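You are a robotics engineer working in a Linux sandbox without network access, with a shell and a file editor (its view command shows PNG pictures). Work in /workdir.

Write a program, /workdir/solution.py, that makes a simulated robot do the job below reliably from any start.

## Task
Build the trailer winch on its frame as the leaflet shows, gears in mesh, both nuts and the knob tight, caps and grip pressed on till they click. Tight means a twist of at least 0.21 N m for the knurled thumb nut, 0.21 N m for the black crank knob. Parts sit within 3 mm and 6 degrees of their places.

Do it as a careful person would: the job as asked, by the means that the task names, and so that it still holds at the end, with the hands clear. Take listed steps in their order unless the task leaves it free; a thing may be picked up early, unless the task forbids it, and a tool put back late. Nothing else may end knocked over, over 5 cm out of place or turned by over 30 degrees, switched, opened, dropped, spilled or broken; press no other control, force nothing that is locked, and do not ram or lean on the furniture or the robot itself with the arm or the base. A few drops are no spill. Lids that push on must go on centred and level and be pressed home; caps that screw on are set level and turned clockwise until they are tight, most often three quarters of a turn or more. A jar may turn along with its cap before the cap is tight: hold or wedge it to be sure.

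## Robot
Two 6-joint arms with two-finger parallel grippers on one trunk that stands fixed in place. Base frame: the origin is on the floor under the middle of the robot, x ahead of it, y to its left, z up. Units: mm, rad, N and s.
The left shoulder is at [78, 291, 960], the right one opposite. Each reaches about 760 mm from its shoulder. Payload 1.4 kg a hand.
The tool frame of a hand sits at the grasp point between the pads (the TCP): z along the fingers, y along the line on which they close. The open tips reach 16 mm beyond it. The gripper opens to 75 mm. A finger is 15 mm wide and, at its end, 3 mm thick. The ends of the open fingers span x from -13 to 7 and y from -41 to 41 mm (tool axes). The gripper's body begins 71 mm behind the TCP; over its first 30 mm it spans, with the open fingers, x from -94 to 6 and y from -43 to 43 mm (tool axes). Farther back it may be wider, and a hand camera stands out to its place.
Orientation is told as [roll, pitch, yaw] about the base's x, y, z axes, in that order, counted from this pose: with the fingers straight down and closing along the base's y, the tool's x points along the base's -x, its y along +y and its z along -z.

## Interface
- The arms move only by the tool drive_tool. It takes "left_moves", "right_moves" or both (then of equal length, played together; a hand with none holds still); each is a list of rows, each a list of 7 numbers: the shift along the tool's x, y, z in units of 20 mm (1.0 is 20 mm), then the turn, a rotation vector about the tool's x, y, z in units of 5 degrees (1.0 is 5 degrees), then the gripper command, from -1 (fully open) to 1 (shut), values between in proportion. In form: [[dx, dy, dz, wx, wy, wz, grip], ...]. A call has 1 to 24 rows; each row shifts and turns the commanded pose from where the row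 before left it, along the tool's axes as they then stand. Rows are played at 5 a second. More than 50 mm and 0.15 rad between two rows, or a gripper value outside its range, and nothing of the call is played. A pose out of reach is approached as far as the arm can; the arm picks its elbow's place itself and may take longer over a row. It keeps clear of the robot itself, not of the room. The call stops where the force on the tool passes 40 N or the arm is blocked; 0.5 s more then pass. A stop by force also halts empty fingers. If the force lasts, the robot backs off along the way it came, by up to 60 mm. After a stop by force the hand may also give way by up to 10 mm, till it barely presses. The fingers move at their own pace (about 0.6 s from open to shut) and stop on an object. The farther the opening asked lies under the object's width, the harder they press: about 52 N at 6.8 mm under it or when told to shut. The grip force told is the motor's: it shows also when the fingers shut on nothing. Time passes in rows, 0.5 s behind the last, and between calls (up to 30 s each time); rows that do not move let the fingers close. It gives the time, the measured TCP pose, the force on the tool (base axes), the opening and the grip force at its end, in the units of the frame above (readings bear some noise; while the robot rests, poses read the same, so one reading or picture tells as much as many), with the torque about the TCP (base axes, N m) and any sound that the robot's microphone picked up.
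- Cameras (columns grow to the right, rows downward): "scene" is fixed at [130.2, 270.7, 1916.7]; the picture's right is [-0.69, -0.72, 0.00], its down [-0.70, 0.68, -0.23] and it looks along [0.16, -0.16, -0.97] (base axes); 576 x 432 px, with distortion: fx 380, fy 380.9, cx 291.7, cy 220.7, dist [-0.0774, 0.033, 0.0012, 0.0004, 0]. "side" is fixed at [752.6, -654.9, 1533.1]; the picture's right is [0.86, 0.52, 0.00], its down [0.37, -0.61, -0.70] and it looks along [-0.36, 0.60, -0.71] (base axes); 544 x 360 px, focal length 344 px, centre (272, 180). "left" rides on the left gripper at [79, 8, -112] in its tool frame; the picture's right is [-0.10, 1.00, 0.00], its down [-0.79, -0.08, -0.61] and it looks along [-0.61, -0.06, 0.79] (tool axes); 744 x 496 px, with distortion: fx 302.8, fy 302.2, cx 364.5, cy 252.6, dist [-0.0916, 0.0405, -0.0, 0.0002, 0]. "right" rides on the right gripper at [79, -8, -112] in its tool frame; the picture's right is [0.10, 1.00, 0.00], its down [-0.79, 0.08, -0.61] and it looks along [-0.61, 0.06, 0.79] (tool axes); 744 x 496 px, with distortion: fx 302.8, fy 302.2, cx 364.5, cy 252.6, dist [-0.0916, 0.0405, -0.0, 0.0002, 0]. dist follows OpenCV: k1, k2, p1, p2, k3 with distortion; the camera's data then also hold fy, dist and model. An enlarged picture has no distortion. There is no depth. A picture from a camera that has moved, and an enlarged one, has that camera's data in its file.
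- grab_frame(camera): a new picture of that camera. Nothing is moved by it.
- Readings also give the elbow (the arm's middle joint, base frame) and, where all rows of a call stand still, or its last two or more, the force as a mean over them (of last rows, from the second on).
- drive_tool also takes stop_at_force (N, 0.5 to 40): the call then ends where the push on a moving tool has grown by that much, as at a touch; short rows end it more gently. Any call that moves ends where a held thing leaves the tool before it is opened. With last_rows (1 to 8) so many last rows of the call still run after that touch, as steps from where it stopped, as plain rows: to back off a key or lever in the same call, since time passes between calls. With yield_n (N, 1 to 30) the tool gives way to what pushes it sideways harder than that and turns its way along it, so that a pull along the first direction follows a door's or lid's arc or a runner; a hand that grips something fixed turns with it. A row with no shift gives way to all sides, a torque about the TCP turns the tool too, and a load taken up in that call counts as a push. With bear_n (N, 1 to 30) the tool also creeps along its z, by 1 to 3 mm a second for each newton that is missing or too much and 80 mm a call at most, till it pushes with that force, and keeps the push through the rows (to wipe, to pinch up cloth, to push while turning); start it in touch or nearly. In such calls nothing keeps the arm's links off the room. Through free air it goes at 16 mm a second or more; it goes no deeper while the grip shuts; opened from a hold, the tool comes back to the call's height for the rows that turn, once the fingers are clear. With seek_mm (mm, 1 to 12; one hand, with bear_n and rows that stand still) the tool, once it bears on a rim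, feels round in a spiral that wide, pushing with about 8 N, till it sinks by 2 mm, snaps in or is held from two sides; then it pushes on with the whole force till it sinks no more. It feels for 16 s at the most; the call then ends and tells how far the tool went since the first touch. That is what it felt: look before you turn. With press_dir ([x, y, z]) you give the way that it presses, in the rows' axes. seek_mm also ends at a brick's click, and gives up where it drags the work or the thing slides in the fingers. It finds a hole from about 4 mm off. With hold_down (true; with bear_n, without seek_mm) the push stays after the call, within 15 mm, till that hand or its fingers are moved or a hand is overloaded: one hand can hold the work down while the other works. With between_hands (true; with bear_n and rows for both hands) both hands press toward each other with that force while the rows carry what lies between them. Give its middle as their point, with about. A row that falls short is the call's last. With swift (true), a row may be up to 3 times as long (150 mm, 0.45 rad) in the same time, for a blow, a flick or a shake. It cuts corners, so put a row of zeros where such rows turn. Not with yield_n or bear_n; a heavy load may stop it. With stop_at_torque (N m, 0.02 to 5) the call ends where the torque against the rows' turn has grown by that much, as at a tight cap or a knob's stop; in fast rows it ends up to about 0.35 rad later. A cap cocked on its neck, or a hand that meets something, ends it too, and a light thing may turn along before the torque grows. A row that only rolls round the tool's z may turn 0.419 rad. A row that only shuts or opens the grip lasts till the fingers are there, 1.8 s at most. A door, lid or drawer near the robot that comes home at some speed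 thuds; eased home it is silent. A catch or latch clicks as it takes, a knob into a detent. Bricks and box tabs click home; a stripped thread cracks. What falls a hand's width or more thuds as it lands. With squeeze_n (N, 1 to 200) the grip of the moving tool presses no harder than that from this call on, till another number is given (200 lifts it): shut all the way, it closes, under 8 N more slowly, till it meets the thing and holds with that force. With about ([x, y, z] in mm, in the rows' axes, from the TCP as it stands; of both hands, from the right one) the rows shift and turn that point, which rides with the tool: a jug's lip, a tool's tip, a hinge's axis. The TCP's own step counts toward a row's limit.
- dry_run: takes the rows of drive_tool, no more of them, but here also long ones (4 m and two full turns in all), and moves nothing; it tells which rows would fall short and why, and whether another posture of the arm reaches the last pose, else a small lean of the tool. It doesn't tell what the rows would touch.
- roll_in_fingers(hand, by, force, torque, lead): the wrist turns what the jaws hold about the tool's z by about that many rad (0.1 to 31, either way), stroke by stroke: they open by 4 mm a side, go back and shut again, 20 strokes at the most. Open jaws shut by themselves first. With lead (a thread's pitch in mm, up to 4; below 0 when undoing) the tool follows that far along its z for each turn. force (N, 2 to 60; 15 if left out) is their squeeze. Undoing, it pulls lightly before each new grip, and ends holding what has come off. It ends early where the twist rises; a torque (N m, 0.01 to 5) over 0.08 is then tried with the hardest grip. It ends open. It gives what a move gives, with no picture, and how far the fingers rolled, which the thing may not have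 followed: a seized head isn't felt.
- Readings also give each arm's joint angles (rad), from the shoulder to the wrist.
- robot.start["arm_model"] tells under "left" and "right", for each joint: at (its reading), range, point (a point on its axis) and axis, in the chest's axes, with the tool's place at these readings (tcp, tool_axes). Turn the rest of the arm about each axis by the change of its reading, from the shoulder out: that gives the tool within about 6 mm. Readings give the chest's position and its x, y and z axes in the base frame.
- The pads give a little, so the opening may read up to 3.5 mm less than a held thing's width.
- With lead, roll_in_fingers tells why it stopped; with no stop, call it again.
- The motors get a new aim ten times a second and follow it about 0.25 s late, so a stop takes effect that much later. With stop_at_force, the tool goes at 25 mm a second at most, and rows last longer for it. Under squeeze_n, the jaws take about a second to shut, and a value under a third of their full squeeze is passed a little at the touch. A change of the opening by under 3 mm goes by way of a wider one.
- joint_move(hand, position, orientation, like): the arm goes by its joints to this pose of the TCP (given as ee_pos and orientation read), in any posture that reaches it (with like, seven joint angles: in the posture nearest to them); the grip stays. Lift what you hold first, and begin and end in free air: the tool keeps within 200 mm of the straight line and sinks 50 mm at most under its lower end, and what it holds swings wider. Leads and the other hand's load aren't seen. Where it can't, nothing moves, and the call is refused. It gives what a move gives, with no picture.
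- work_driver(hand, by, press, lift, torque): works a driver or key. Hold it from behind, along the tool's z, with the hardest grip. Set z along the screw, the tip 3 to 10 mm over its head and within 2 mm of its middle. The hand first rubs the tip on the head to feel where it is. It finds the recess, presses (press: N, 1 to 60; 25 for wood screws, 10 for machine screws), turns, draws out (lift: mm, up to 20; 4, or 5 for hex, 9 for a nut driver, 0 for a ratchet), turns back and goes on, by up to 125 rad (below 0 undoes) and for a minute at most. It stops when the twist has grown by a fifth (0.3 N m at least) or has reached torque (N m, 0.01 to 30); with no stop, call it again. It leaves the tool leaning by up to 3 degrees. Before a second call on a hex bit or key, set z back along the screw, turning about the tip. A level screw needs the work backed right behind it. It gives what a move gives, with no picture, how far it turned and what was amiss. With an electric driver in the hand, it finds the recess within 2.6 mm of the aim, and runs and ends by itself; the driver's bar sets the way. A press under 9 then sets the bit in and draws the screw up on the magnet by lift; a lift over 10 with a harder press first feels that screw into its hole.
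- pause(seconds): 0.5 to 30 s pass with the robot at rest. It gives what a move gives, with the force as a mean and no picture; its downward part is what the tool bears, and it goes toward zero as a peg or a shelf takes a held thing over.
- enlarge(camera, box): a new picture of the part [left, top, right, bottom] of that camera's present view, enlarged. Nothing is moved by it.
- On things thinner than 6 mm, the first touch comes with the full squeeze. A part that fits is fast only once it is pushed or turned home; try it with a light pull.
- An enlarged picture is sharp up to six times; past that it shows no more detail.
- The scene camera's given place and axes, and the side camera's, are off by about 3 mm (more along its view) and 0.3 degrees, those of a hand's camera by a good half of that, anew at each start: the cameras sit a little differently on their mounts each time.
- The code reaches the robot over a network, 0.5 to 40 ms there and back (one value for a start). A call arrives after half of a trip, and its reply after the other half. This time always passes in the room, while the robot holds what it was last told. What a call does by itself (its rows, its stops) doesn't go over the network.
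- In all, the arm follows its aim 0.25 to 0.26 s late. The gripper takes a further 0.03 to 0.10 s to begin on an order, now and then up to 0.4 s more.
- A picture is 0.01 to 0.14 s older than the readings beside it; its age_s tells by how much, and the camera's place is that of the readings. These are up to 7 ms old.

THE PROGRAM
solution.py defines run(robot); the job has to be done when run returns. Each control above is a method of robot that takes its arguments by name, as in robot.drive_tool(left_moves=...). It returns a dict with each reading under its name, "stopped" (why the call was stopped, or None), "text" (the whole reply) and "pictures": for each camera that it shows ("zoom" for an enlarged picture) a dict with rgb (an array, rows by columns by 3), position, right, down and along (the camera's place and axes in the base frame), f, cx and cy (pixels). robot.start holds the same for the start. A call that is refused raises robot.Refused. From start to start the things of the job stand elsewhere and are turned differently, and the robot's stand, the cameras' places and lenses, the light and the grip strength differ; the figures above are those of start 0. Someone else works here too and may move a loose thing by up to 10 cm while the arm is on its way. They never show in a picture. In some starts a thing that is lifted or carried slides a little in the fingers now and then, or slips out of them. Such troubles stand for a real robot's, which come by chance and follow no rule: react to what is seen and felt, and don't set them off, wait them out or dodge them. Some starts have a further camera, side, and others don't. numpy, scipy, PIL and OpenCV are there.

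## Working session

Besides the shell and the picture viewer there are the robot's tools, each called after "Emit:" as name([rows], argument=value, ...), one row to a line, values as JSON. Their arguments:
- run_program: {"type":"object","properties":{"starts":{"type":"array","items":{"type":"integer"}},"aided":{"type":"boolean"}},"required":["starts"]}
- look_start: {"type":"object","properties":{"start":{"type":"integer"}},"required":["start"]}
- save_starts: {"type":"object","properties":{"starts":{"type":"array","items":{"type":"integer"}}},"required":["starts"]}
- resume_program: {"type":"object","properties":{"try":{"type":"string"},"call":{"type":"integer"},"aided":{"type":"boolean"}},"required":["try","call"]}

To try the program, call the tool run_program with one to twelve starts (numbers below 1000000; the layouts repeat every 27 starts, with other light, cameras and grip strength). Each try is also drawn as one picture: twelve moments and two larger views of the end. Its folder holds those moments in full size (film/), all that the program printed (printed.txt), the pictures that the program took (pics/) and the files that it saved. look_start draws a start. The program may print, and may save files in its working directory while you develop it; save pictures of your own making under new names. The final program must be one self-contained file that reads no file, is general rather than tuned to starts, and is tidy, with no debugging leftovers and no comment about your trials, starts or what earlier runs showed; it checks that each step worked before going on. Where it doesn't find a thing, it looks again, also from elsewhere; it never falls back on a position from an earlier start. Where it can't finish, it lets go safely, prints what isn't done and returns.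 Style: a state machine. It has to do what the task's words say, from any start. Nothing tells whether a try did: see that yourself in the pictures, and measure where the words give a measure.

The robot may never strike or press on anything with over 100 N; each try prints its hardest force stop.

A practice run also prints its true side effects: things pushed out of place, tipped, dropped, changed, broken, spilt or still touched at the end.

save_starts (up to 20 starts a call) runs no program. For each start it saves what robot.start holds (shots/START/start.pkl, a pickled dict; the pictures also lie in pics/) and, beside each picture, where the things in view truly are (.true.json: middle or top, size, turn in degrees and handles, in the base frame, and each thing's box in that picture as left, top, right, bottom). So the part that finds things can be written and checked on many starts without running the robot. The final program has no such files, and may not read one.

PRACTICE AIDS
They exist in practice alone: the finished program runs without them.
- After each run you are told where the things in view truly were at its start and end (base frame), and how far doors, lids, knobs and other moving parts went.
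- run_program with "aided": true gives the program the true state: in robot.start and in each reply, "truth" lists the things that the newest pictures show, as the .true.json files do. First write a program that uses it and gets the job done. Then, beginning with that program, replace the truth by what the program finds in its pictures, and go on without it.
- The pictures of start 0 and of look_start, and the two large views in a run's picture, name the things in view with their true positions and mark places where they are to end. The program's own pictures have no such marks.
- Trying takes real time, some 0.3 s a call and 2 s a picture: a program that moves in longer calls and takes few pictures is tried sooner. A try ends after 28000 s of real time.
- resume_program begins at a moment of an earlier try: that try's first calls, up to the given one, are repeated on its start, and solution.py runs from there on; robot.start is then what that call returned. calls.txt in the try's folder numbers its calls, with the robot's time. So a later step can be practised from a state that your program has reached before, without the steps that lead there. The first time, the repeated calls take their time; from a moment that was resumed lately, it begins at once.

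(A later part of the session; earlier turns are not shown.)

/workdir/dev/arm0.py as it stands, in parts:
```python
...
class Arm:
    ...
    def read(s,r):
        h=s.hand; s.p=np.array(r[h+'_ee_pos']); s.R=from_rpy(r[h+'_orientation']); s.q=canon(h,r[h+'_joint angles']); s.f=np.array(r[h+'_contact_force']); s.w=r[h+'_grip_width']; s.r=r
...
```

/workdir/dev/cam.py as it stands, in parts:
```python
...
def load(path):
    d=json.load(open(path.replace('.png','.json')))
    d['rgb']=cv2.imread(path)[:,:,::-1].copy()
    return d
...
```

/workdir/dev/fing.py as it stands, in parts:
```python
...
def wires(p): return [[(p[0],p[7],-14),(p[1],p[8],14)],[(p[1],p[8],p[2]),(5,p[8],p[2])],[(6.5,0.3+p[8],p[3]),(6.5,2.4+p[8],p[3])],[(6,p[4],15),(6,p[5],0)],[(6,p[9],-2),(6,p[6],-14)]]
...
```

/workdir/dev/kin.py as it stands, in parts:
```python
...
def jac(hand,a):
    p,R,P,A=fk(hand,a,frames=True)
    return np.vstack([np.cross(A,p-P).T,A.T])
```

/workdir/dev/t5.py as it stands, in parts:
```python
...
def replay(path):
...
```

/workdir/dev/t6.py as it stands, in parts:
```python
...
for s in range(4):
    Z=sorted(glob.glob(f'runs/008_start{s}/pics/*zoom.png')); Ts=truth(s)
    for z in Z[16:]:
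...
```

```bash
cd /workdir && for f in kin arm0 t4 t5 m1 m3 shp util sheet fing; do echo "#### $f"; cat dev/$f.py; done
```

```text
#### kin
import numpy as np
from scipy.spatial.transform import Rotation
DOWN = np.diag([-1.0, 1.0, -1.0])
def rot(v): return Rotation.from_rotvec(v).as_matrix()
def rotvec(R): return Rotation.from_matrix(R).as_rotvec()
def rx(a): c,s=np.cos(a),np.sin(a); return np.array([[1,0,0],[0,c,-s],[0,s,c]])
def ry(a): c,s=np.cos(a),np.sin(a); return np.array([[c,0,s],[0,1,0],[-s,0,c]])
def rz(a): c,s=np.cos(a),np.sin(a); return np.array([[c,-s,0],[s,c,0],[0,0,1]])
def from_rpy(o): return rz(o[2])@ry(o[1])@rx(o[0])@DOWN
def aim(yaw,tilt): return rz(yaw)@ry(-tilt)@DOWN
SIDE={'left':1,'right':-1}
def canon(hand,q):
    s=SIDE[hand]
    return np.array([-s*q[0],q[1],q[3],q[4],s*(q[5]-np.pi/2),-s*q[6]])
L=[20.,264.,252.24,0.24017,74.,166.3,44.]
def fk(hand,a,L=L,frames=False):
    p=np.array([60.,300.*SIDE[hand],960.]); R=rz(a[0]); P=[p];A=[R[:,2]]
    p=p+R[:,0]*L[0]; P.append(p);A.append(R[:,1]); R=R@ry(a[1])
    p=p+R[:,2]*L[1]; P.append(p);A.append(R[:,1]); R=R@ry(a[2])
    p=p+(R@ry(-L[3]))[:,2]*L[2]; P.append(p);A.append(R[:,1]); R=R@ry(a[3])
    p=p+R[:,2]*L[4]; P.append(p);A.append(-R[:,0]); R=R@rx(-a[4])
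    P.append(p);A.append(R[:,2]); R=R@rz(a[5])
    p=p+R[:,2]*L[5]+R[:,0]*L[6]
    if frames: return p,R,np.array(P),np.array(A)
    return p,R
def ik(hand,p,R):
    w=p-R[:,2]*L[5]-R[:,0]*L[6]-np.array([60.,300.*SIDE[hand],960.])
    a0=np.arctan2(w[1],w[0]); M=rz(-a0)@R
    pitch=np.arctan2(M[0,2],M[2,2])%(2*np.pi); a4=np.arcsin(M[1,2])
    N=rx(a4)@ry(-pitch)@M; a5=np.arctan2(N[1,0],N[0,0])
    r=np.hypot(w[0],w[1])-L[0]-L[4]*np.sin(pitch); h=w[2]-L[4]*np.cos(pitch)
    c=(r*r+h*h-L[1]**2-L[2]**2)/(2*L[1]*L[2])
    if abs(c)>1: return None
    e=np.arccos(c); a1=np.arctan2(r,h)-np.arctan2(L[2]*np.sin(e),L[1]+L[2]*np.cos(e))
    a2=e+L[3]
    return np.array([a0,a1,a2,pitch-a1-a2,a4,a5])
def jac(hand,a):
    p,R,P,A=fk(hand,a,frames=True)
    return np.vstack([np.cross(A,p-P).T,A.T])
#### arm0
import pickle,time
from kin import *
np.set_printoptions(precision=2,suppress=True,linewidth=200)
class Log:
    def __init__(s,robot): s.r=robot; s.log=[]; s.start=robot.start; s.Refused=robot.Refused
    def __getattr__(s,n):
        def f(**k):
            r=getattr(s.r,n)(**k); s.log.append((n,k,{a:b for a,b in r.items() if a!='pictures'})); return r
        return f
    def save(s): pickle.dump(s.log,open('log.pkl','wb'))
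BAND=np.array([6,16,14,13,10,10])*1e-3
class Arm:
    def __init__(s,robot,hand):
        s.robot,s.hand=robot,hand; s.read(robot.start); s.cp,s.cR=s.p.copy(),s.R.copy(); s.grip=-1
    def read(s,r):
        h=s.hand; s.p=np.array(r[h+'_ee_pos']); s.R=from_rpy(r[h+'_orientation']); s.q=canon(h,r[h+'_joint angles']); s.f=np.array(r[h+'_contact_force']); s.w=r[h+'_grip_width']; s.r=r
    @property
    def cq(s): return ik(s.hand,s.cp,s.cR)
    def play(s,poses,**k):
        for i in range(0,len(poses),24):
            rows=[]
            for p,R in poses[i:i+24]:
                rows.append([*(s.cR.T@(p-s.cp)/20),*(rotvec(s.cR.T@R)/np.radians(5)),s.grip]); s.cp,s.cR=p,R
            r=s.robot.drive_tool(**{s.hand+'_moves':np.array(rows).tolist()},**k); s.read(r)
            if r['stopped'] or 'out of reach' in r['text']: print('!!',r['stopped'],[l for l in r['text'].split('\n') if 'reach' in l])
        return r
    def jpath(s,q,q0=None):
        if q0 is None: q0=s.cq
        for n in range(1,200):
            t=np.arange(0,n+1)/n
            P=[fk(s.hand,q0+(q-q0)*u) for u in t]
            if all(np.linalg.norm(a[0]-b[0])<35 and np.linalg.norm(rotvec(a[1].T@b[1]))<0.14 for a,b in zip(P,P[1:])): return P[1:]
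    def goq(s,q): return s.play(s.jpath(q))
    def line(s,p,R,step=30,**k):
        w=rotvec(s.cR.T@R); n=int(max(np.linalg.norm(p-s.cp)/step,np.linalg.norm(w)/0.14))+1
        return s.play([(s.cp+(p-s.cp)*u,s.cR@rot(w*u)) for u in np.arange(1,n+1)/n],**k)
    def dither(s,q,amp=1.5,n=10,hold=1):
        P=[]
        for k in range(n): P+=[fk(s.hand,q+BAND*amp*(1-k/n)*(-1)**k*np.array([1,1,-1,-1,-1,1]))]*hold
        return s.play(P+[fk(s.hand,q)])
def ok(q): return q is not None and abs(q[3])<1.5 and abs(q[4])<1.5 and abs(q[5])<2.03 and q[2]>0.4
#### t4
from util import *
from d_vision import *
import kin
from scipy.optimize import least_squares
D=pickle.load(open('dev/t3.pkl','rb'))
def tau(h,q):
    p,R,P,A=kin.fk(h,q,frames=True)
    ms=[(1.2,(P[1]+P[2])/2,1),(1.0,(P[2]+P[3])/2,2),(0.45,(P[3]+P[4])/2,3),(0.4,P[4]+R[:,2]*20,4),(0.6,P[4]+R[:,2]*80,5)]
    return np.array([sum(m*9.81e-3*np.cross(c-P[j],-UP)@A[j] for m,c,l in ms if l>=j) for j in range(6)])
for name,sg in [('off',[.1]*6+[1e-7]*4+[3]*3+[.004]*3+[8]*3+[1e-6]*2+[1e-4]*3),('grav',[.1]*6+[.01]*4+[3]*3+[.004]*3+[8]*3+[1e-6]*2+[1e-4]*3),('all',[.1]*6+[.01]*4+[3]*3+[.004]*3+[8]*3+[.01]*2+[3]*3)]:
  sg=np.array(sg); print(name)
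  for (s,h),L in D.items():
    M=pose(np.mean([(inv(l[0])@l[1])[:3,3] for l in L],0),(inv(L[0][0])@L[0][1])[:3,:3]); M=M@nudge(np.mean([step_of(inv(M)@inv(l[0])@l[1]) for l in L],0))
    Q=[kin.ik(h,*(lambda T:(T[:3,3],T[:3,:3]))(l[1]@inv(M))) for l in L]; G=[tau(h,q) for q in Q]
    def res(y,raw=False):
        x=y*sg; o=[]
        for q,g,l in zip(Q,G,L):
            Ls=np.array(kin.L); Ls[[1,2,4]]+=x[21:24]
            T=pose(*kin.fk(h,q+x[:6]+np.r_[0,x[6:10],0]*g,Ls)); T=shifted(turned(T,(60,300*kin.SIDE[h],900),rot([*x[19:21],0])),x[16:19])
            Tt=l[2]@inv(M@nudge(x[10:16])); o.append(np.r_[Tt[:3,3]-T[:3,3],rotvec(inv(T)@Tt)*200])
        return np.array(o) if raw else np.r_[np.ravel(o)/0.3,y]
    r=least_squares(res,np.zeros(len(sg)),loss='soft_l1',f_scale=2); x=r.x*sg; e=res(r.x,True)
    print(s,h[0],len(L),'rms',1.48*np.median(abs(e),0),'off',x[:6]/DEG,*(['c',x[6:10]*1000,'m',x[10:13],'b',x[16:19]] if name=='grav' else [x[19:21]/DEG,x[21:]] if name=='all' else []))
#### t5
from util import *
import kin
from a_geometry import *
def replay(path):
    log=pickle.load(open(path+'/log.pkl','rb')); s=int(path.split('start')[-1]); st=pickle.load(open(f'shots/{s}/start.pkl','rb'))
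    C={h:pose(st[h+'_ee_pos'],kin.from_rpy(st[h+'_orientation'])) for h in kin.SIDE}; out={h:[] for h in C}
    for n,k,r in log:
        if n!='drive_tool': continue
        for h in C:
            if h+'_moves' in k:
                Q=[]
                for row in k[h+'_moves']:
                    C[h]=C[h]@nudge(np.array(row[:6])*[20,20,20,5*DEG,5*DEG,5*DEG]); Q.append(kin.ik(h,C[h][:3,3],C[h][:3,:3]))
                out[h].append((Q,kin.ik(h,np.array(r[h+'_ee_pos']),kin.from_rpy(r[h+'_orientation'])),r))
    return out
if __name__=='__main__':
  o=replay('runs/008_start1')['left']
  for a,b in list(zip(o,o[1:]))[:34]: print(len(b[0]),(b[1]).round(2),np.rint((b[1]-a[1])*1000).astype(int),((b[0][-1]-b[1])*1000).round(1))
#### m1
from shp import *
from e_survey import *
import time
def pics(d): 
    S=sorted(glob.glob(d+'/pics/*scene.png'))[1]; w=View(load(S)); Z=[]
    for z in sorted(glob.glob(d+'/pics/*zoom.png'))[:22]:
        v=View(load(z))
        if norm(v.camera[:3,3]-w.camera[:3,3])>20: break
        Z.append(v)
    return w,Z
if __name__=='__main__':
  ims=[]
  for s in (2,5,8,9,12,14,18,19,25):
    t=time.time(); m=overhead_map(*pics(f'runs/011_start{s}')); print(time.time()-t); ims.append(np.clip(m.rgb[:,:,::-1],0,255).astype(np.uint8)); pickle.dump(m,open(f'/tmp/map{s}.pkl','wb'))
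  sheet(ims,'view/m1.png',3,700)
#### m3
from m1 import *
import e_survey
ims=[]
for s in map(int,sys.argv[1:]):
    m=pickle.load(open(f'/tmp/map{s}.pkl','rb')); t0=time.time(); L=[]; e_survey.note=lambda *a:L.append(f'{a[1]} {a[2][:3]}')
    free,corners,leaf=find_bench(m); T=[leaf]
    for k in MARKS:
        for t in find(m,k,free,740+dict(frame=23,plate=14,washer=19).get(k,0),1+(k in('washer','nut','tube'))): T.append(t); cover(m,free,t)
    G=truth(s); E=np.array([min((t.at-g.at for t in T if t.kind==g.kind),key=norm,default=np.ones(3)*999)[:2] for g in G if g.kind!='shaft'])
    print(s,len(T),round(time.time()-t0),np.median(E,0),abs(E-np.median(E,0)).max(0),*L)
    T.append(Thing('rack',raised(T[2].pose,-14))); im=draw(m,T[1:]); cv2.line(im,*np.int32(m.pixels(apply(leaf.pose,[[-210,0,0],[210,0,0]]))),(255,0,0),3); cv2.line(im,*np.int32(m.pixels(apply(leaf.pose,[[-210,85,284],[210,85,284]]))),(255,0,0),3); ims.append(im)
    pickle.dump((T,corners),open(f'/tmp/world{s}.pkl','wb'))
sheet(ims[:4],'view/m3.png',2,950)
#### shp
from util import *
from d_vision import *
def ns(k): return type('P',(),k)
def gear(n,tip,root,wt,wm,wr,ph):
    mid=(tip+root)/2
    return toothed(n,[(-wr,root),(-wm,mid),(-wt,tip),(wt,tip),(wm,mid),(wr,root)],ph)
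def lobed(r,d,p): a=np.arange(0,360,3)*DEG; return polar(r-d*(0.5-0.5*np.cos(5*(a-90*DEG)))**p,a)
def pawl_outline(g):
    a=np.arcsin(g.w/g.r); return np.vstack([polar(g.r,np.linspace(a-np.pi,np.pi-a,60)),[(-g.l,g.t),(-g.l,-g.t)]])
def crank_outline(g):
    o=rounded(g.x1-g.x0,2*g.w0,g.rr,((g.x1+g.x0)/2,0)); o[:,1]-=np.sign(o[:,1])*(o[:,0]>50)*(g.w0-g.w1); return o
def knob(g):
    s=Shape().rod(g.s,0,g.z).rim(lobed(g.r,g.d,g.p),g.z,-1).rim(lobed(g.e,g.d,g.p),g.h).core(g.e-g.d,g.z,g.h).rim(circle(g.ins),g.h).rim(circle(g.hole),g.h)
    for at in polar(g.r-6,np.arange(18,360,72)*DEG): s.flank(6,g.z,g.h-1,at).core(6,g.z,g.h-1,at)
    return s
DEF={
'washer':(dict(r=16,h=3,hole=6.8),lambda g:Shape().rod(g.r,0,g.h).rim(circle(g.hole),g.h)),
'drum':(dict(tip=52.5,root=46.9,wt=.08,wm=.2,wr=.3,g0=0,g1=8,r=27,h=51,ring=10.7,hole=7.1),lambda g:Shape().prism(gear(40,g.tip,g.root,g.wt,g.wm,g.wr,0),g.g0,g.g1).core(g.root,0,g.g1).rod(g.r,g.g1,g.h).rim(circle(g.ring),g.h).rim(circle(g.hole),g.h)),
'cheek':(dict(r=40,t=2,hub=13,h=12,hole=6.8),lambda g:Shape().rod(g.r,0,g.t).rod(g.hub,g.t,g.h).rim(circle(g.hole),g.h)),
'shaft':(dict(tip=15,root=9.4,wt=.06,wm=.2,wr=.26,p0=16,p1=26,af=15,x1=37,r=7,s1=110,af2=10,x2=119,tr=3.8,h=130,e=2.5),lambda g:Shape().prism(gear(10,g.tip,g.root,g.wt,g.wm,g.wr,90*DEG),g.p0,g.p1).core(g.root,g.p0,g.p1).prism(hexagon(g.af),g.p1,g.x1).core(g.af/2,g.p1,g.x1).rod(g.r,g.x1,g.s1).prism(hexagon(g.af2),g.s1,g.x2).core(g.af2/2,g.s1,g.x2).pin(g.tr,g.x2,g.h,g.e,1.5)),
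'ring':(dict(tip=18,root=14.5,k=0.05,h=10,af=16),lambda g:Shape().prism(toothed(12,[(0,g.tip),(g.k,g.root)]),0,g.h).core(g.root,0,g.h).rim(hexagon(g.af),g.h)),
'pawl':(dict(r=9,w=7,l=35,t=.7,h=10,hole=4.7),lambda g:Shape().prism(pawl_outline(g),0,g.h).core(g.r,0,g.h).rim(circle(g.hole),g.h)),
'tube':(dict(r=9.5,h=70,hole=4.7),lambda g:Shape().rod(g.r,0,g.h).rim(circle(g.hole),g.h)),
'plate':(dict(l=250,w=48,rr=12,h=4,h1=4.5,h2=6.5,h3=10),lambda g:Shape().slab(g.l,g.w,g.rr,0,g.h).rim(circle(g.h1,(105,0)),g.h).rim(circle(g.h1,(-105,0)),g.h).rim(circle(g.h2,(-30,0)),g.h).rim(circle(g.h3,(32.5,0)),g.h)),
'bush':(dict(r=13.5,s=9.5,z=3.5,h=13,hole=7.3),lambda g:Shape().rod(g.s,0,g.z).rod(g.r,g.z,g.h).rim(circle(g.hole),g.h)),
'crank':(dict(x0=-13,x1=125,w0=13.3,w1=10,rr=6,t=10,af=11,px=115,pr=5,h=50,e=4),lambda g:Shape().prism(crank_outline(g),0,g.t).box((-11,-9,0),(123,9,g.t)).rim(hexagon(g.af),g.t).pin(g.pr,g.t,g.h,g.e,1,(g.px,0))),
'nut':(dict(r=14.2,s=10,z=5,z1=12.8,e=13,h=14,hole=4.8,ins=8.5),lambda g:Shape().rod(g.s,0,g.z).rod(g.r,g.z,g.z1).core(g.e,g.z,g.h).rim(circle(g.e),g.h).rim(circle(g.ins),g.h).rim(circle(g.hole),g.h)),
'knob':(dict(r=17,d=3,p=1,s=8.5,z=5,h=16,e=15.8,ins=8.5,hole=4.5),lambda g:knob(g)),
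'ycap':(dict(r=8,h=12,e=7.3),lambda g:Shape().pin(g.r,0,g.h,g.e,1.5)),
'bcap':(dict(r=11,h=14,e=10.3),lambda g:Shape().pin(g.r,0,g.h,g.e,1.5)),
'grip':(dict(r=12.5,h=62,e=10.5),lambda g:Shape().pin(g.r,0,g.h,g.e,3)),
'block':(dict(w=50,h=20),lambda g:Shape().slab(g.w,g.w,0,0,g.h)),
'stand':(dict(l=100,w=40,t=6,r=9,z=19,pr=5,ph=26),lambda g:Shape().slab(g.l,g.w,0,0,g.t).flank(g.r,g.t,g.z,(28,0)).flank(g.r,g.t,g.z,(-28,0)).rod(16,g.z,g.z+3,(28,0)).rod(16,g.z,g.z+3,(-28,0)).pin(g.pr,g.z,g.ph,4,1,(28,0)).pin(g.pr,g.z,g.ph,4,1,(-28,0))),
}
def maker(k): return lambda **p: DEF[k][1](ns(p))
KINDS='washer washer drum cheek shaft ring pawl tube tube plate bush crank nut nut knob'.split()+['yellow cap']
OFFS={'pawl':-13,'crank':56}
def truth(s,T=None):
    if T is None: T=json.load(open(f'/workdir/shots/{s}/pics/000_scene.true.json'))['things']
    return [Thing(k,upright(*t['centre'][:2],t['foot_top_z'][0],t['yaw']*DEG)@pose((-OFFS.get(k,0),0,0))) for k,t in zip(KINDS,T)]
#### util
import sys,glob,json,pickle,os,re
sys.path[:0]=['/workdir/src','/workdir/dev']
import numpy as np,cv2
np.set_printoptions(precision=2,suppress=True,linewidth=200)
from cam import load
from sheet import sheet
def draw(view,things,others=(),scale=1,col=(0,0,255),im=None):
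    if im is None: im=cv2.resize(np.clip(view.rgb[:,:,::-1],0,255).astype(np.uint8),None,fx=scale,fy=scale,interpolation=cv2.INTER_CUBIC)
    P,W,_=view.edges_of(things,others)
    for x,y in (view.pixels(P)+0.5)*scale-0.5: cv2.circle(im,(int(x*16),int(y*16)),14,col,-1,cv2.LINE_AA,4)
    return im
#### sheet
import sys,cv2,numpy as np,os
def sheet(ims,out,cols=3,w=600,labels=None):
    T=[]
    for i,im in enumerate(ims):
        lab=labels[i] if labels else ''
        if isinstance(im,str): lab=lab or os.path.basename(im); im=cv2.imread(im)
        h=int(w*2/3); s=min(w/im.shape[1],h/im.shape[0]); r=cv2.resize(im,None,fx=s,fy=s,interpolation=cv2.INTER_AREA if s<1 else cv2.INTER_CUBIC)[:h,:w]
        t=np.zeros((h,w,3),np.uint8); t[:r.shape[0],:r.shape[1]]=r; cv2.putText(t,lab,(4,16),0,0.5,(0,255,255),1); T.append(t)
    while len(T)%cols: T.append(T[0]*0)
    cv2.imwrite(out,np.vstack([np.hstack(T[i:i+cols]) for i in range(0,len(T),cols)]))
if __name__=='__main__':
    sheet(sys.argv[4:],sys.argv[1],int(sys.argv[2]),int(sys.argv[3]))
#### fing
from util import *
from d_vision import *
import kin
from scipy.optimize import least_squares
obs=[]
for s in (1,2):
    log=pickle.load(open(f'runs/010_start{s}/log.pkl','rb')); F=sorted(glob.glob(f'runs/010_start{s}/pics/*zoom.png')); K=[j for j,l in enumerate(log) if l[0]=='enlarge']
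    for i in range(8):
        h=log[K[i]][1]['camera']; r=log[K[i]-1][2]; v=View(load(F[i])); v.camera=inv(pose(r[h+'_ee_pos'],kin.from_rpy(r[h+'_orientation'])))@v.camera
        obs.append((v,r[h+'_grip_width'],(s-1)*2+i//4,v.camera.copy()))
print([o[1] for o in obs],[o[3][:3,3] for o in obs[::4]])
def wires(p): return [[(p[0],p[7],-14),(p[1],p[8],14)],[(p[1],p[8],p[2]),(5,p[8],p[2])],[(6.5,0.3+p[8],p[3]),(6.5,2.4+p[8],p[3])],[(6,p[4],15),(6,p[5],0)],[(6,p[9],-2),(6,p[6],-14)]]
def model(p,w):
    P=[];W=[]
    for sg in (1,-1):
        for (a,b),n in zip(np.array(wires(p)),(30,10,8,20,20)):
            q=np.linspace(a,b,n+2)[1:-1]; P.append((q+[0,w/2,0])*[1,sg,1]); W.append(np.tile(unit(b-a)*[1,sg,1],(n,1)))
    return np.vstack(P),np.vstack(W)
p0=np.array([-32,-6,16,16,3,6.5,13,0,0,7.]); x=np.r_[p0,np.zeros(24)]; D=spread(2,2,2,.004,.004,.004)
for m in range(4):
    v,w,_,_=obs[4*m+1]; x[10+6*m:16+6*m]=search(v,*model(p0,w),np.eye(4),D)
for reach in (14,10,6,4,3,2):
    T=[]
    for v,w,m,c in obs:
        P,W=model(x[:10],w); M=nudge(x[10+6*m:16+6*m]); at,n=v.normals(apply(M,P),W@M[:3,:3].T); off,sure=v.crossings(at,n,reach); T.append((at+n*off[:,None],n,sure*v.inside(at)*(w>10)))
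    def res(x): return np.r_[np.concatenate([np.sum((v.pixels(apply(nudge(x[10+6*m:16+6*m]),model(x[:10],w)[0]))-t)*n,1)*s for (v,w,m,c),(t,n,s) in zip(obs,T)]),(x[:10]-p0)/3,x[10:]/np.tile([2,2,2,.004,.004,.004],4)]
    r=least_squares(res,x,loss='soft_l1',x_scale='jac'); x=r.x; print(reach,np.median(abs(r.fun[r.fun!=0])),x[:10])
print(x[10:].reshape(4,6)*[1,1,1,57,57,57]); ims=[]
for v,w,m,c in obs[0:3]+obs[13:14]:
    im=v.rgb[:,:,::-1].astype(np.uint8).copy()
    for a,b in v.pixels(apply(nudge(x[10+6*m:16+6*m]),model(x[:10],w)[0])): cv2.circle(im,(int(a*16),int(b*16)),16,(0,0,255),-1,16,4)
    ims.append(im)
sheet(ims,'view/fing.png',2,744); E=[]
for s in range(40):
    st=pickle.load(open(f'shots/{s}/start.pkl','rb'))
    for h in ('left','right'):
        v=View(st['pictures'][h]); v.camera=inv(pose(st[h+'_ee_pos'],kin.from_rpy(st[h+'_orientation'])))@v.camera; P,W=model(x[:10],75); f=align(v,P,W,np.eye(4),D,search(v,P,W,np.eye(4),D)); E.append(np.r_[f.step[:3],f.support,v.camera[:3,3],v.focal[0],v.size])
E=np.array(E); print(np.median(E,0),E.std(0),E.min(0),E.max(0),sep='\n')
```

View /workdir/start0/pics/000_side.png

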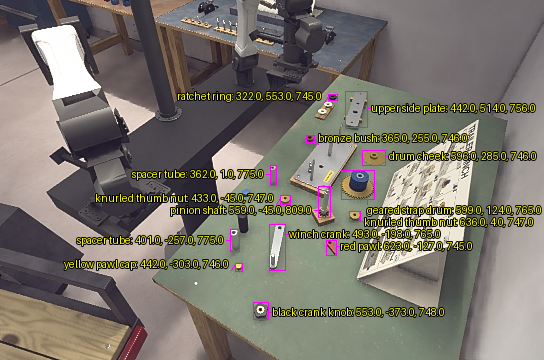

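View /workdir/view/leaf.png

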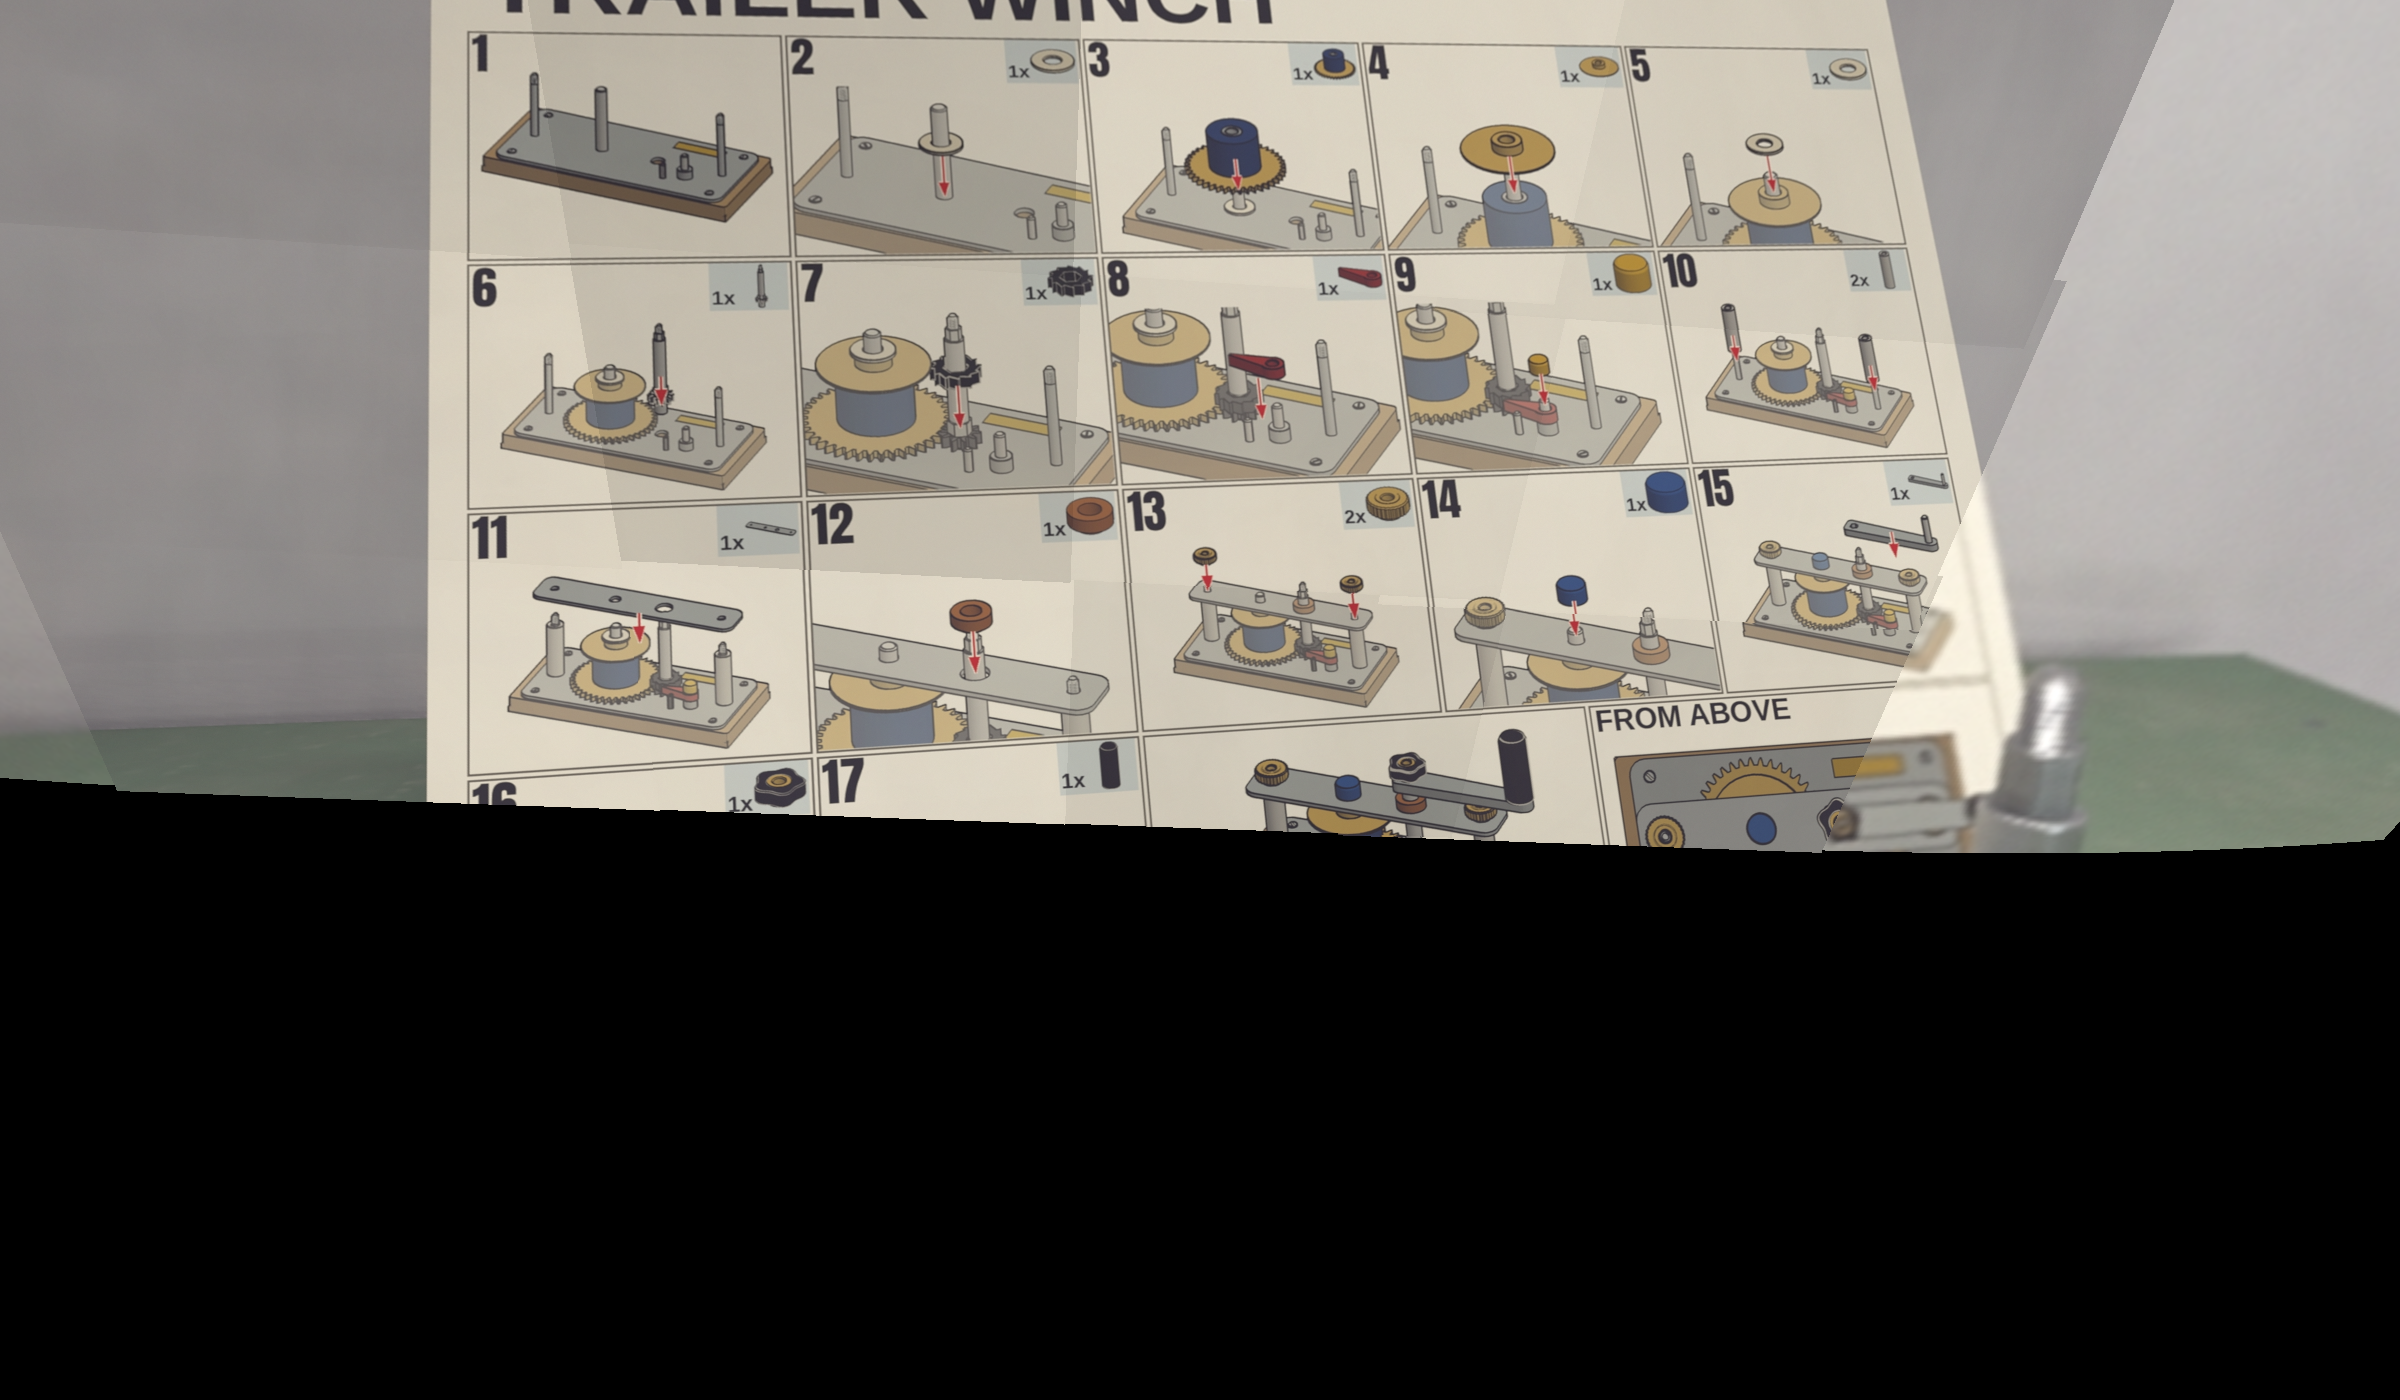

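```bash
cd /workdir && (python3 dev/m1.py >/dev/null; python3 dev/m3.py 2 5 18 19 8 9 12 14 25 | cut -c1-420) 
```

```text
2 20 18 [-6.28  3.89] [1.6  1.26] frame [0.63 0.43 0.04] plate [0.66] drum [0.49] cheek [0.54] block [0.55 0.06 0.05] washer [0.64 0.63] knob [0.51 0.09] pawl [0.57] bush [0.58 0.41 0.38] nut [0.57 0.55 0.19] tube [0.49 0.49 0.14] crank [0.57 0.25] ring [0.37] blue cap [0.65] yellow cap [0.58] grip [0.4  0.08]
5 20 17 [-13.17   2.27] [1.03 1.81] frame [0.58 0.32 0.04] plate [0.58] drum [0.29] cheek [0.55] block [0.52 0.15 0.1 ] washer [0.6 0.6] knob [0.46] pawl [0.68] bush [0.59 0.13] nut [0.53 0.34 0.21] tube [0.51 0.5 ] crank [0.58 0.18] ring [0.36 0.06] blue cap [0.64] yellow cap [0.63] grip [0.35 0.09]
18 20 21 [-2.    2.16] [1.89 1.74] frame [0.54 0.32 0.04] plate [0.62] drum [0.46] cheek [0.58] block [0.49 0.16 0.04] washer [0.65 0.62] knob [0.46 0.09] pawl [0.71] bush [0.54 0.38] nut [0.6  0.51] tube [0.5  0.44] crank [0.62 0.27] ring [0.36] blue cap [0.59] yellow cap [0.65] grip [0.34]
19 20 20 [-5.    4.38] [1.57 1.9 ] frame [0.49 0.27 0.04] plate [0.64] drum [0.45] cheek [0.5] block [0.39 0.21 0.1 ] washer [0.6  0.59 0.1 ] knob [0.53 0.09] pawl [0.54] bush [0.59 0.12] nut [0.54 0.54 0.17] tube [0.48 0.48 0.08] crank [0.57 0.24] ring [0.37] blue cap [0.62] yellow cap [0.58] grip [0.36 0.07]
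8 20 19 [-2.48 -6.68] [1.65 1.98] frame [0.55 0.31 0.03] plate [0.6] drum [0.37] cheek [0.51] block [0.5  0.11 0.05] washer [0.64 0.62 0.22] knob [0.49 0.08] pawl [0.67] bush [0.59 0.29] nut [0.57 0.52] tube [0.51 0.5  0.05] crank [0.61] ring [0.34 0.05] blue cap [0.6] yellow cap [0.63] grip [0.31]
9 20 19 [ 2.32 -1.39] [1.68 1.82] frame [0.58 0.33 0.03] plate [0.62] drum [0.38] cheek [0.56] block [0.54 0.11 0.09] washer [0.65 0.63 0.13] knob [0.44 0.09] pawl [0.62] bush [0.54 0.36 0.24] nut [0.56 0.51] tube [0.49 0.48 0.04] crank [0.64] ring [0.34 0.04] blue cap [0.63] yellow cap [0.63] grip [0.37 0.07]
12 20 19 [ 0.6  -2.25] [0.94 2.71] frame [0.57 0.3  0.03] plate [0.65] drum [0.37] cheek [0.5] block [0.55 0.17 0.04] washer [0.67 0.65] knob [0.41 0.07] pawl [0.67] bush [0.63 0.36 0.21] nut [0.56 0.55] tube [0.51 0.5  0.03] crank [0.65 0.26] ring [0.31 0.06] blue cap [0.65] yellow cap [0.66] grip [0.47 0.08]
14 20 17 [ 4.24 12.16] [3.38 2.01] frame [0.61 0.37 0.04] plate [0.61] drum [0.36] cheek [0.56] block [0.49 0.07 0.07] washer [0.64 0.62] knob [0.43 0.07] pawl [0.59] bush [0.55 0.34 0.28] nut [0.56 0.53] tube [0.48 0.46 0.03] crank [0.6] ring [0.34 0.06] blue cap [0.62] yellow cap [0.64] grip [0.3]
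25 20 20 [3.86 2.85] [1.57 2.01] frame [0.53 0.28 0.04] plate [0.67] drum [0.41] cheek [0.54] block [0.47 0.08 0.05] washer [0.65 0.63 0.15] knob [0.46 0.11] pawl [0.65] bush [0.58 0.21 0.16] nut [0.55 0.5  0.25] tube [0.5  0.47 0.05] crank [0.62] ring [0.29] blue cap [0.61] yellow cap [0.63] grip [0.28]
```

```bash
cd /workdir && python3 - <<'E'
import re
s=open('dev/fing.py').read()
a=s.index('def wires'); b=s.index('def model')
s=s[:a]+"def wires(p): return [[(p[0],p[7],-24.8),(p[1],p[8],3.2)],[(-4,0,p[2]),(4,0,p[2])],[(6,0.3,p[3]),(6,2.4,p[3])],[(5.5,p[4],4.2),(5.5,p[5],-10.8)],[(5.5,p[9],-12.8),(5.5,p[6],-24.8)]]\n"+s[b:]
s=s.replace("p0=np.array([-32,-6,16,16,3,6.5,13,0,0,7.])","p0=np.array([-42.2,-17.3,15.4,15,4.8,7.4,13.1,1.5,0,8.1])")
s=s.replace("(x[:10]-p0)/3,","(x[:10]-p0)/1,x[10:].reshape(4,6)[:,:3].mean(0)*10,").replace('view/fing.png','view/fing2.png')
open('dev/fing.py','w').write(s)
E
python3 dev/fing.py
```

```text
[75.2, 49.0, 23.2, 2.0, 74.8, 49.1, 23.2, 1.9, 75.1, 49.0, 23.1, 1.8, 75.1, 49.2, 23.0, 2.0] [array([  78.95,    8.29, -112.48]), array([  79.  ,   -7.84, -113.46]), array([  79.2 ,    7.69, -111.94]), array([  79.66,   -7.54, -113.86])]
14 0.22457013938894888 [-42.33 -16.82  15.94  14.82   4.78   7.44  13.09   1.57  -0.14   8.09]
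10 0.23480726943972846 [-42.32 -16.81  15.95  14.84   4.78   7.44  13.1    1.57  -0.14   8.1 ]
6 0.23328854816282188 [-42.32 -16.8   15.95  14.84   4.78   7.44  13.1    1.57  -0.14   8.1 ]
4 0.23259176654715216 [-42.32 -16.81  15.95  14.84   4.78   7.44  13.1    1.57  -0.14   8.1 ]
3 0.2321474188028437 [-42.32 -16.81  15.95  14.85   4.78   7.44  13.1    1.57  -0.14   8.1 ]
2 0.23329192206277388 [-42.32 -16.82  15.95  14.85   4.78   7.44  13.09   1.57  -0.13   8.1 ]
[[ 1.04  1.06 -0.72  0.1  -0.15  0.11]
 [ 0.5  -0.13 -1.4  -0.01  0.01  0.1 ]
 [-1.08  0.3   1.86 -0.14 -0.12  0.08]
 [-0.72  0.57  0.27 -0.06 -0.02 -0.26]]
[   0.6    -0.02   -1.05    0.64   78.94    0.12 -112.64  302.8   744.    496.  ]
[1.57 1.18 1.7  0.03 0.31 7.75 0.69 0.   0.   0.  ]
[  -4.04   -2.36   -5.34    0.57   78.29   -8.46 -114.11  302.8   744.    496.  ]
[   5.3     3.6     2.02    0.72   79.75    8.14 -111.91  302.8   744.    496.  ]
```

```bash
cd /workdir
python3 - <<'E'
import sys; sys.path.insert(0,'dev')
from t5 import *
st=pickle.load(open('shots/0/start.pkl','rb'))
for h in ('left','right'):
    m=st['arm_model'][h]
    print([ (j['range']) for j in m['joints']] if 'joints' in m else m)
for s in range(4):
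  o=replay(f'runs/008_start{s}')
  for h in o:
    E=np.array([Q[-1]-q for Q,q,r in o[h] if Q[-1] is not None]); T=np.array([(kin.jac(h,q)*np.array([1e-3]*3+[1]*3)[:,None]).T@np.r_[r[h+'_contact_force'],r[h+'_torque']] for Q,q,r in o[h] if Q[-1] is not None])
    if len(E)>5: print(s,h,len(E),'k',-(E*T).sum(0)/(E*E).sum(0),'corr',np.array([np.corrcoef(E[:,j],T[:,j])[0,1] for j in range(6)]),'band',np.percentile(abs(E),80,axis=0)*1e3)
print(o['left'][3][2]['text'])
E
```

```text
{'at': [0.49218, 0.18797, 0.0, 1.52036, 1.42227, 1.55718, 0.48869], 'range': [[-2.58309, 3.01942], [-1.53589, 2.05949], [0.0, 0.0], [0.03491, 3.05433], [-1.53589, 1.53589], [0.03491, 3.10669], [-2.05949, 2.05949]], 'point': [[60.0, 300.0, -40.9], [77.6, 290.5, 0.0], [77.6, 290.5, 0.0], [121.1, 267.2, 259.3], [342.2, 148.6, 285.2], [377.8, 129.6, 211.6], [343.1, 147.7, 175.9]], 'axis': [[0.0, 0.0, -1.0], [0.4726, 0.8813, 0.0], [0.0, 0.0, 0.0], [0.4726, 0.8813, 0.0], [0.4726, 0.8813, 0.0], [0.8812, -0.4725, 0.0111], [-0.0034, 0.0172, 0.9998]], 'slides': [False, False, False, False, False, False, False], 'tcp': [299.5, 145.6, 44.8], 'tool_axes': [[-1.0, 0.0035, -0.0034], [0.0036, 0.9998, -0.0172], [0.0034, -0.0172, -0.9998]]}
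{'at': [-0.50423, 0.09198, 0.0, 1.64672, 1.40551, 1.59314, -0.50073], 'range': [[-2.58309, 3.01942], [-1.53589, 2.05949], [0.0, 0.0], [0.03491, 3.05433], [-1.53589, 1.53589], [0.03491, 3.10669], [-2.05949, 2.05949]], 'point': [[60.0, -300.0, -40.9], [77.5, -309.6, 0.0], [77.5, -309.6, 0.0], [98.8, -321.4, 262.9], [319.0, -442.9, 281.1], [353.4, -461.9, 207.0], [318.4, -443.5, 171.8]], 'axis': [[0.0, 0.0, 1.0], [0.4831, 0.8755, 0.0], [0.0, 0.0, 0.0], [0.4831, 0.8755, 0.0], [0.4831, 0.8755, 0.0], [-0.8755, 0.4831, 0.0025], [-0.013, -0.0183, -0.9997]], 'slides': [False, False, False, False, False, False, False], 'tcp': [272.7, -445.7, 41.4], 'tool_axes': [[-0.9999, 0.0035, 0.0129], [0.0033, 0.9998, -0.0183], [-0.013, -0.0183, -0.9997]]}
0 left 68 k [ 18.49 -17.77  43.   -18.     0.19   3.23] corr [-0.18  0.49 -0.56  0.23 -0.05 -0.27] band [ 3.73 15.68 13.7  11.96 11.1   6.69]
0 right 65 k [ 25.61 -22.56  40.48 -28.13  -1.06   2.58] corr [-0.25  0.57 -0.51  0.3  -0.01 -0.18] band [ 5.08 16.56 15.36 10.68 10.64  7.83]
1 left 63 k [ 13.11 -10.24  14.42 -15.18   0.19   0.89] corr [-0.22  0.42 -0.41  0.37 -0.04 -0.08] band [ 4.65 18.47 16.59 11.79  8.15  7.62]
1 right 69 k [ 16.22 -19.66  12.69  16.4   -0.52   6.1 ] corr [-0.28  0.51 -0.13 -0.27  0.04 -0.56] band [ 5.09 15.14 12.18 15.77 10.5   8.81]
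2 left 63 k [12.84 -5.98 11.68  0.76  1.    3.4 ] corr [-0.17  0.3  -0.19 -0.03 -0.07 -0.48] band [ 4.27 14.38 13.12 12.25 11.11  9.28]
2 right 69 k [24.02 -2.94  3.64  1.86  0.77  4.93] corr [-0.41  0.27 -0.15 -0.02 -0.05 -0.34] band [ 5.36 20.63 20.36 17.17  9.73  5.69]
3 left 63 k [ 44.18 -20.03  28.95 -21.62  -3.     3.11] corr [-0.52  0.6  -0.52  0.29  0.19 -0.44] band [ 5.11 16.77 18.85 12.9   8.56  9.5 ]
3 right 69 k [10.4  -8.94 28.48  2.11  0.47  3.61] corr [-0.06  0.34 -0.35 -0.07 -0.   -0.39] band [ 3.26 12.83 15.06 11.98 10.35  8.91]
time_s: 14.2
left_ee_pos: [442.1, 40.4, 950.1]
left_orientation: [0.093, -0.175, -0.52]
left_contact_force: [2.5, -3.1, 0.1]
left_torque: [0.0, 0.0, 0.0]
left_grip_width: 74.9
left_grip_force: 0.1
left_joint angles: [0.627, 0.869, 0.0, 0.689, 1.421, 1.681, 0.106]
left_elbow: [237.7, 168.7, 1131.9]
right_ee_pos: [76.4, -538.5, 1003.4]
right_orientation: [-0.007, -0.007, -1.503]
right_contact_force: [-0.1, 1.3, -1.1]
right_torque: [0.01, 0.03, -0.02]
right_grip_width: 75.0
right_grip_force: 0.1
right_joint angles: [-1.497, 0.04, 0.0, 1.691, 1.405, 1.578, 0.005]
right_elbow: [61.3, -327.9, 1227.2]
left joints allow a turn about the tool's z of: [2.269, -1.92]
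chest position: [0.1, -0.1, 960.0]
chest axes: [[1.0, 0.0, 0.0], [0.0, 1.0, 0.0], [0.0, 0.0, 1.0]]
```

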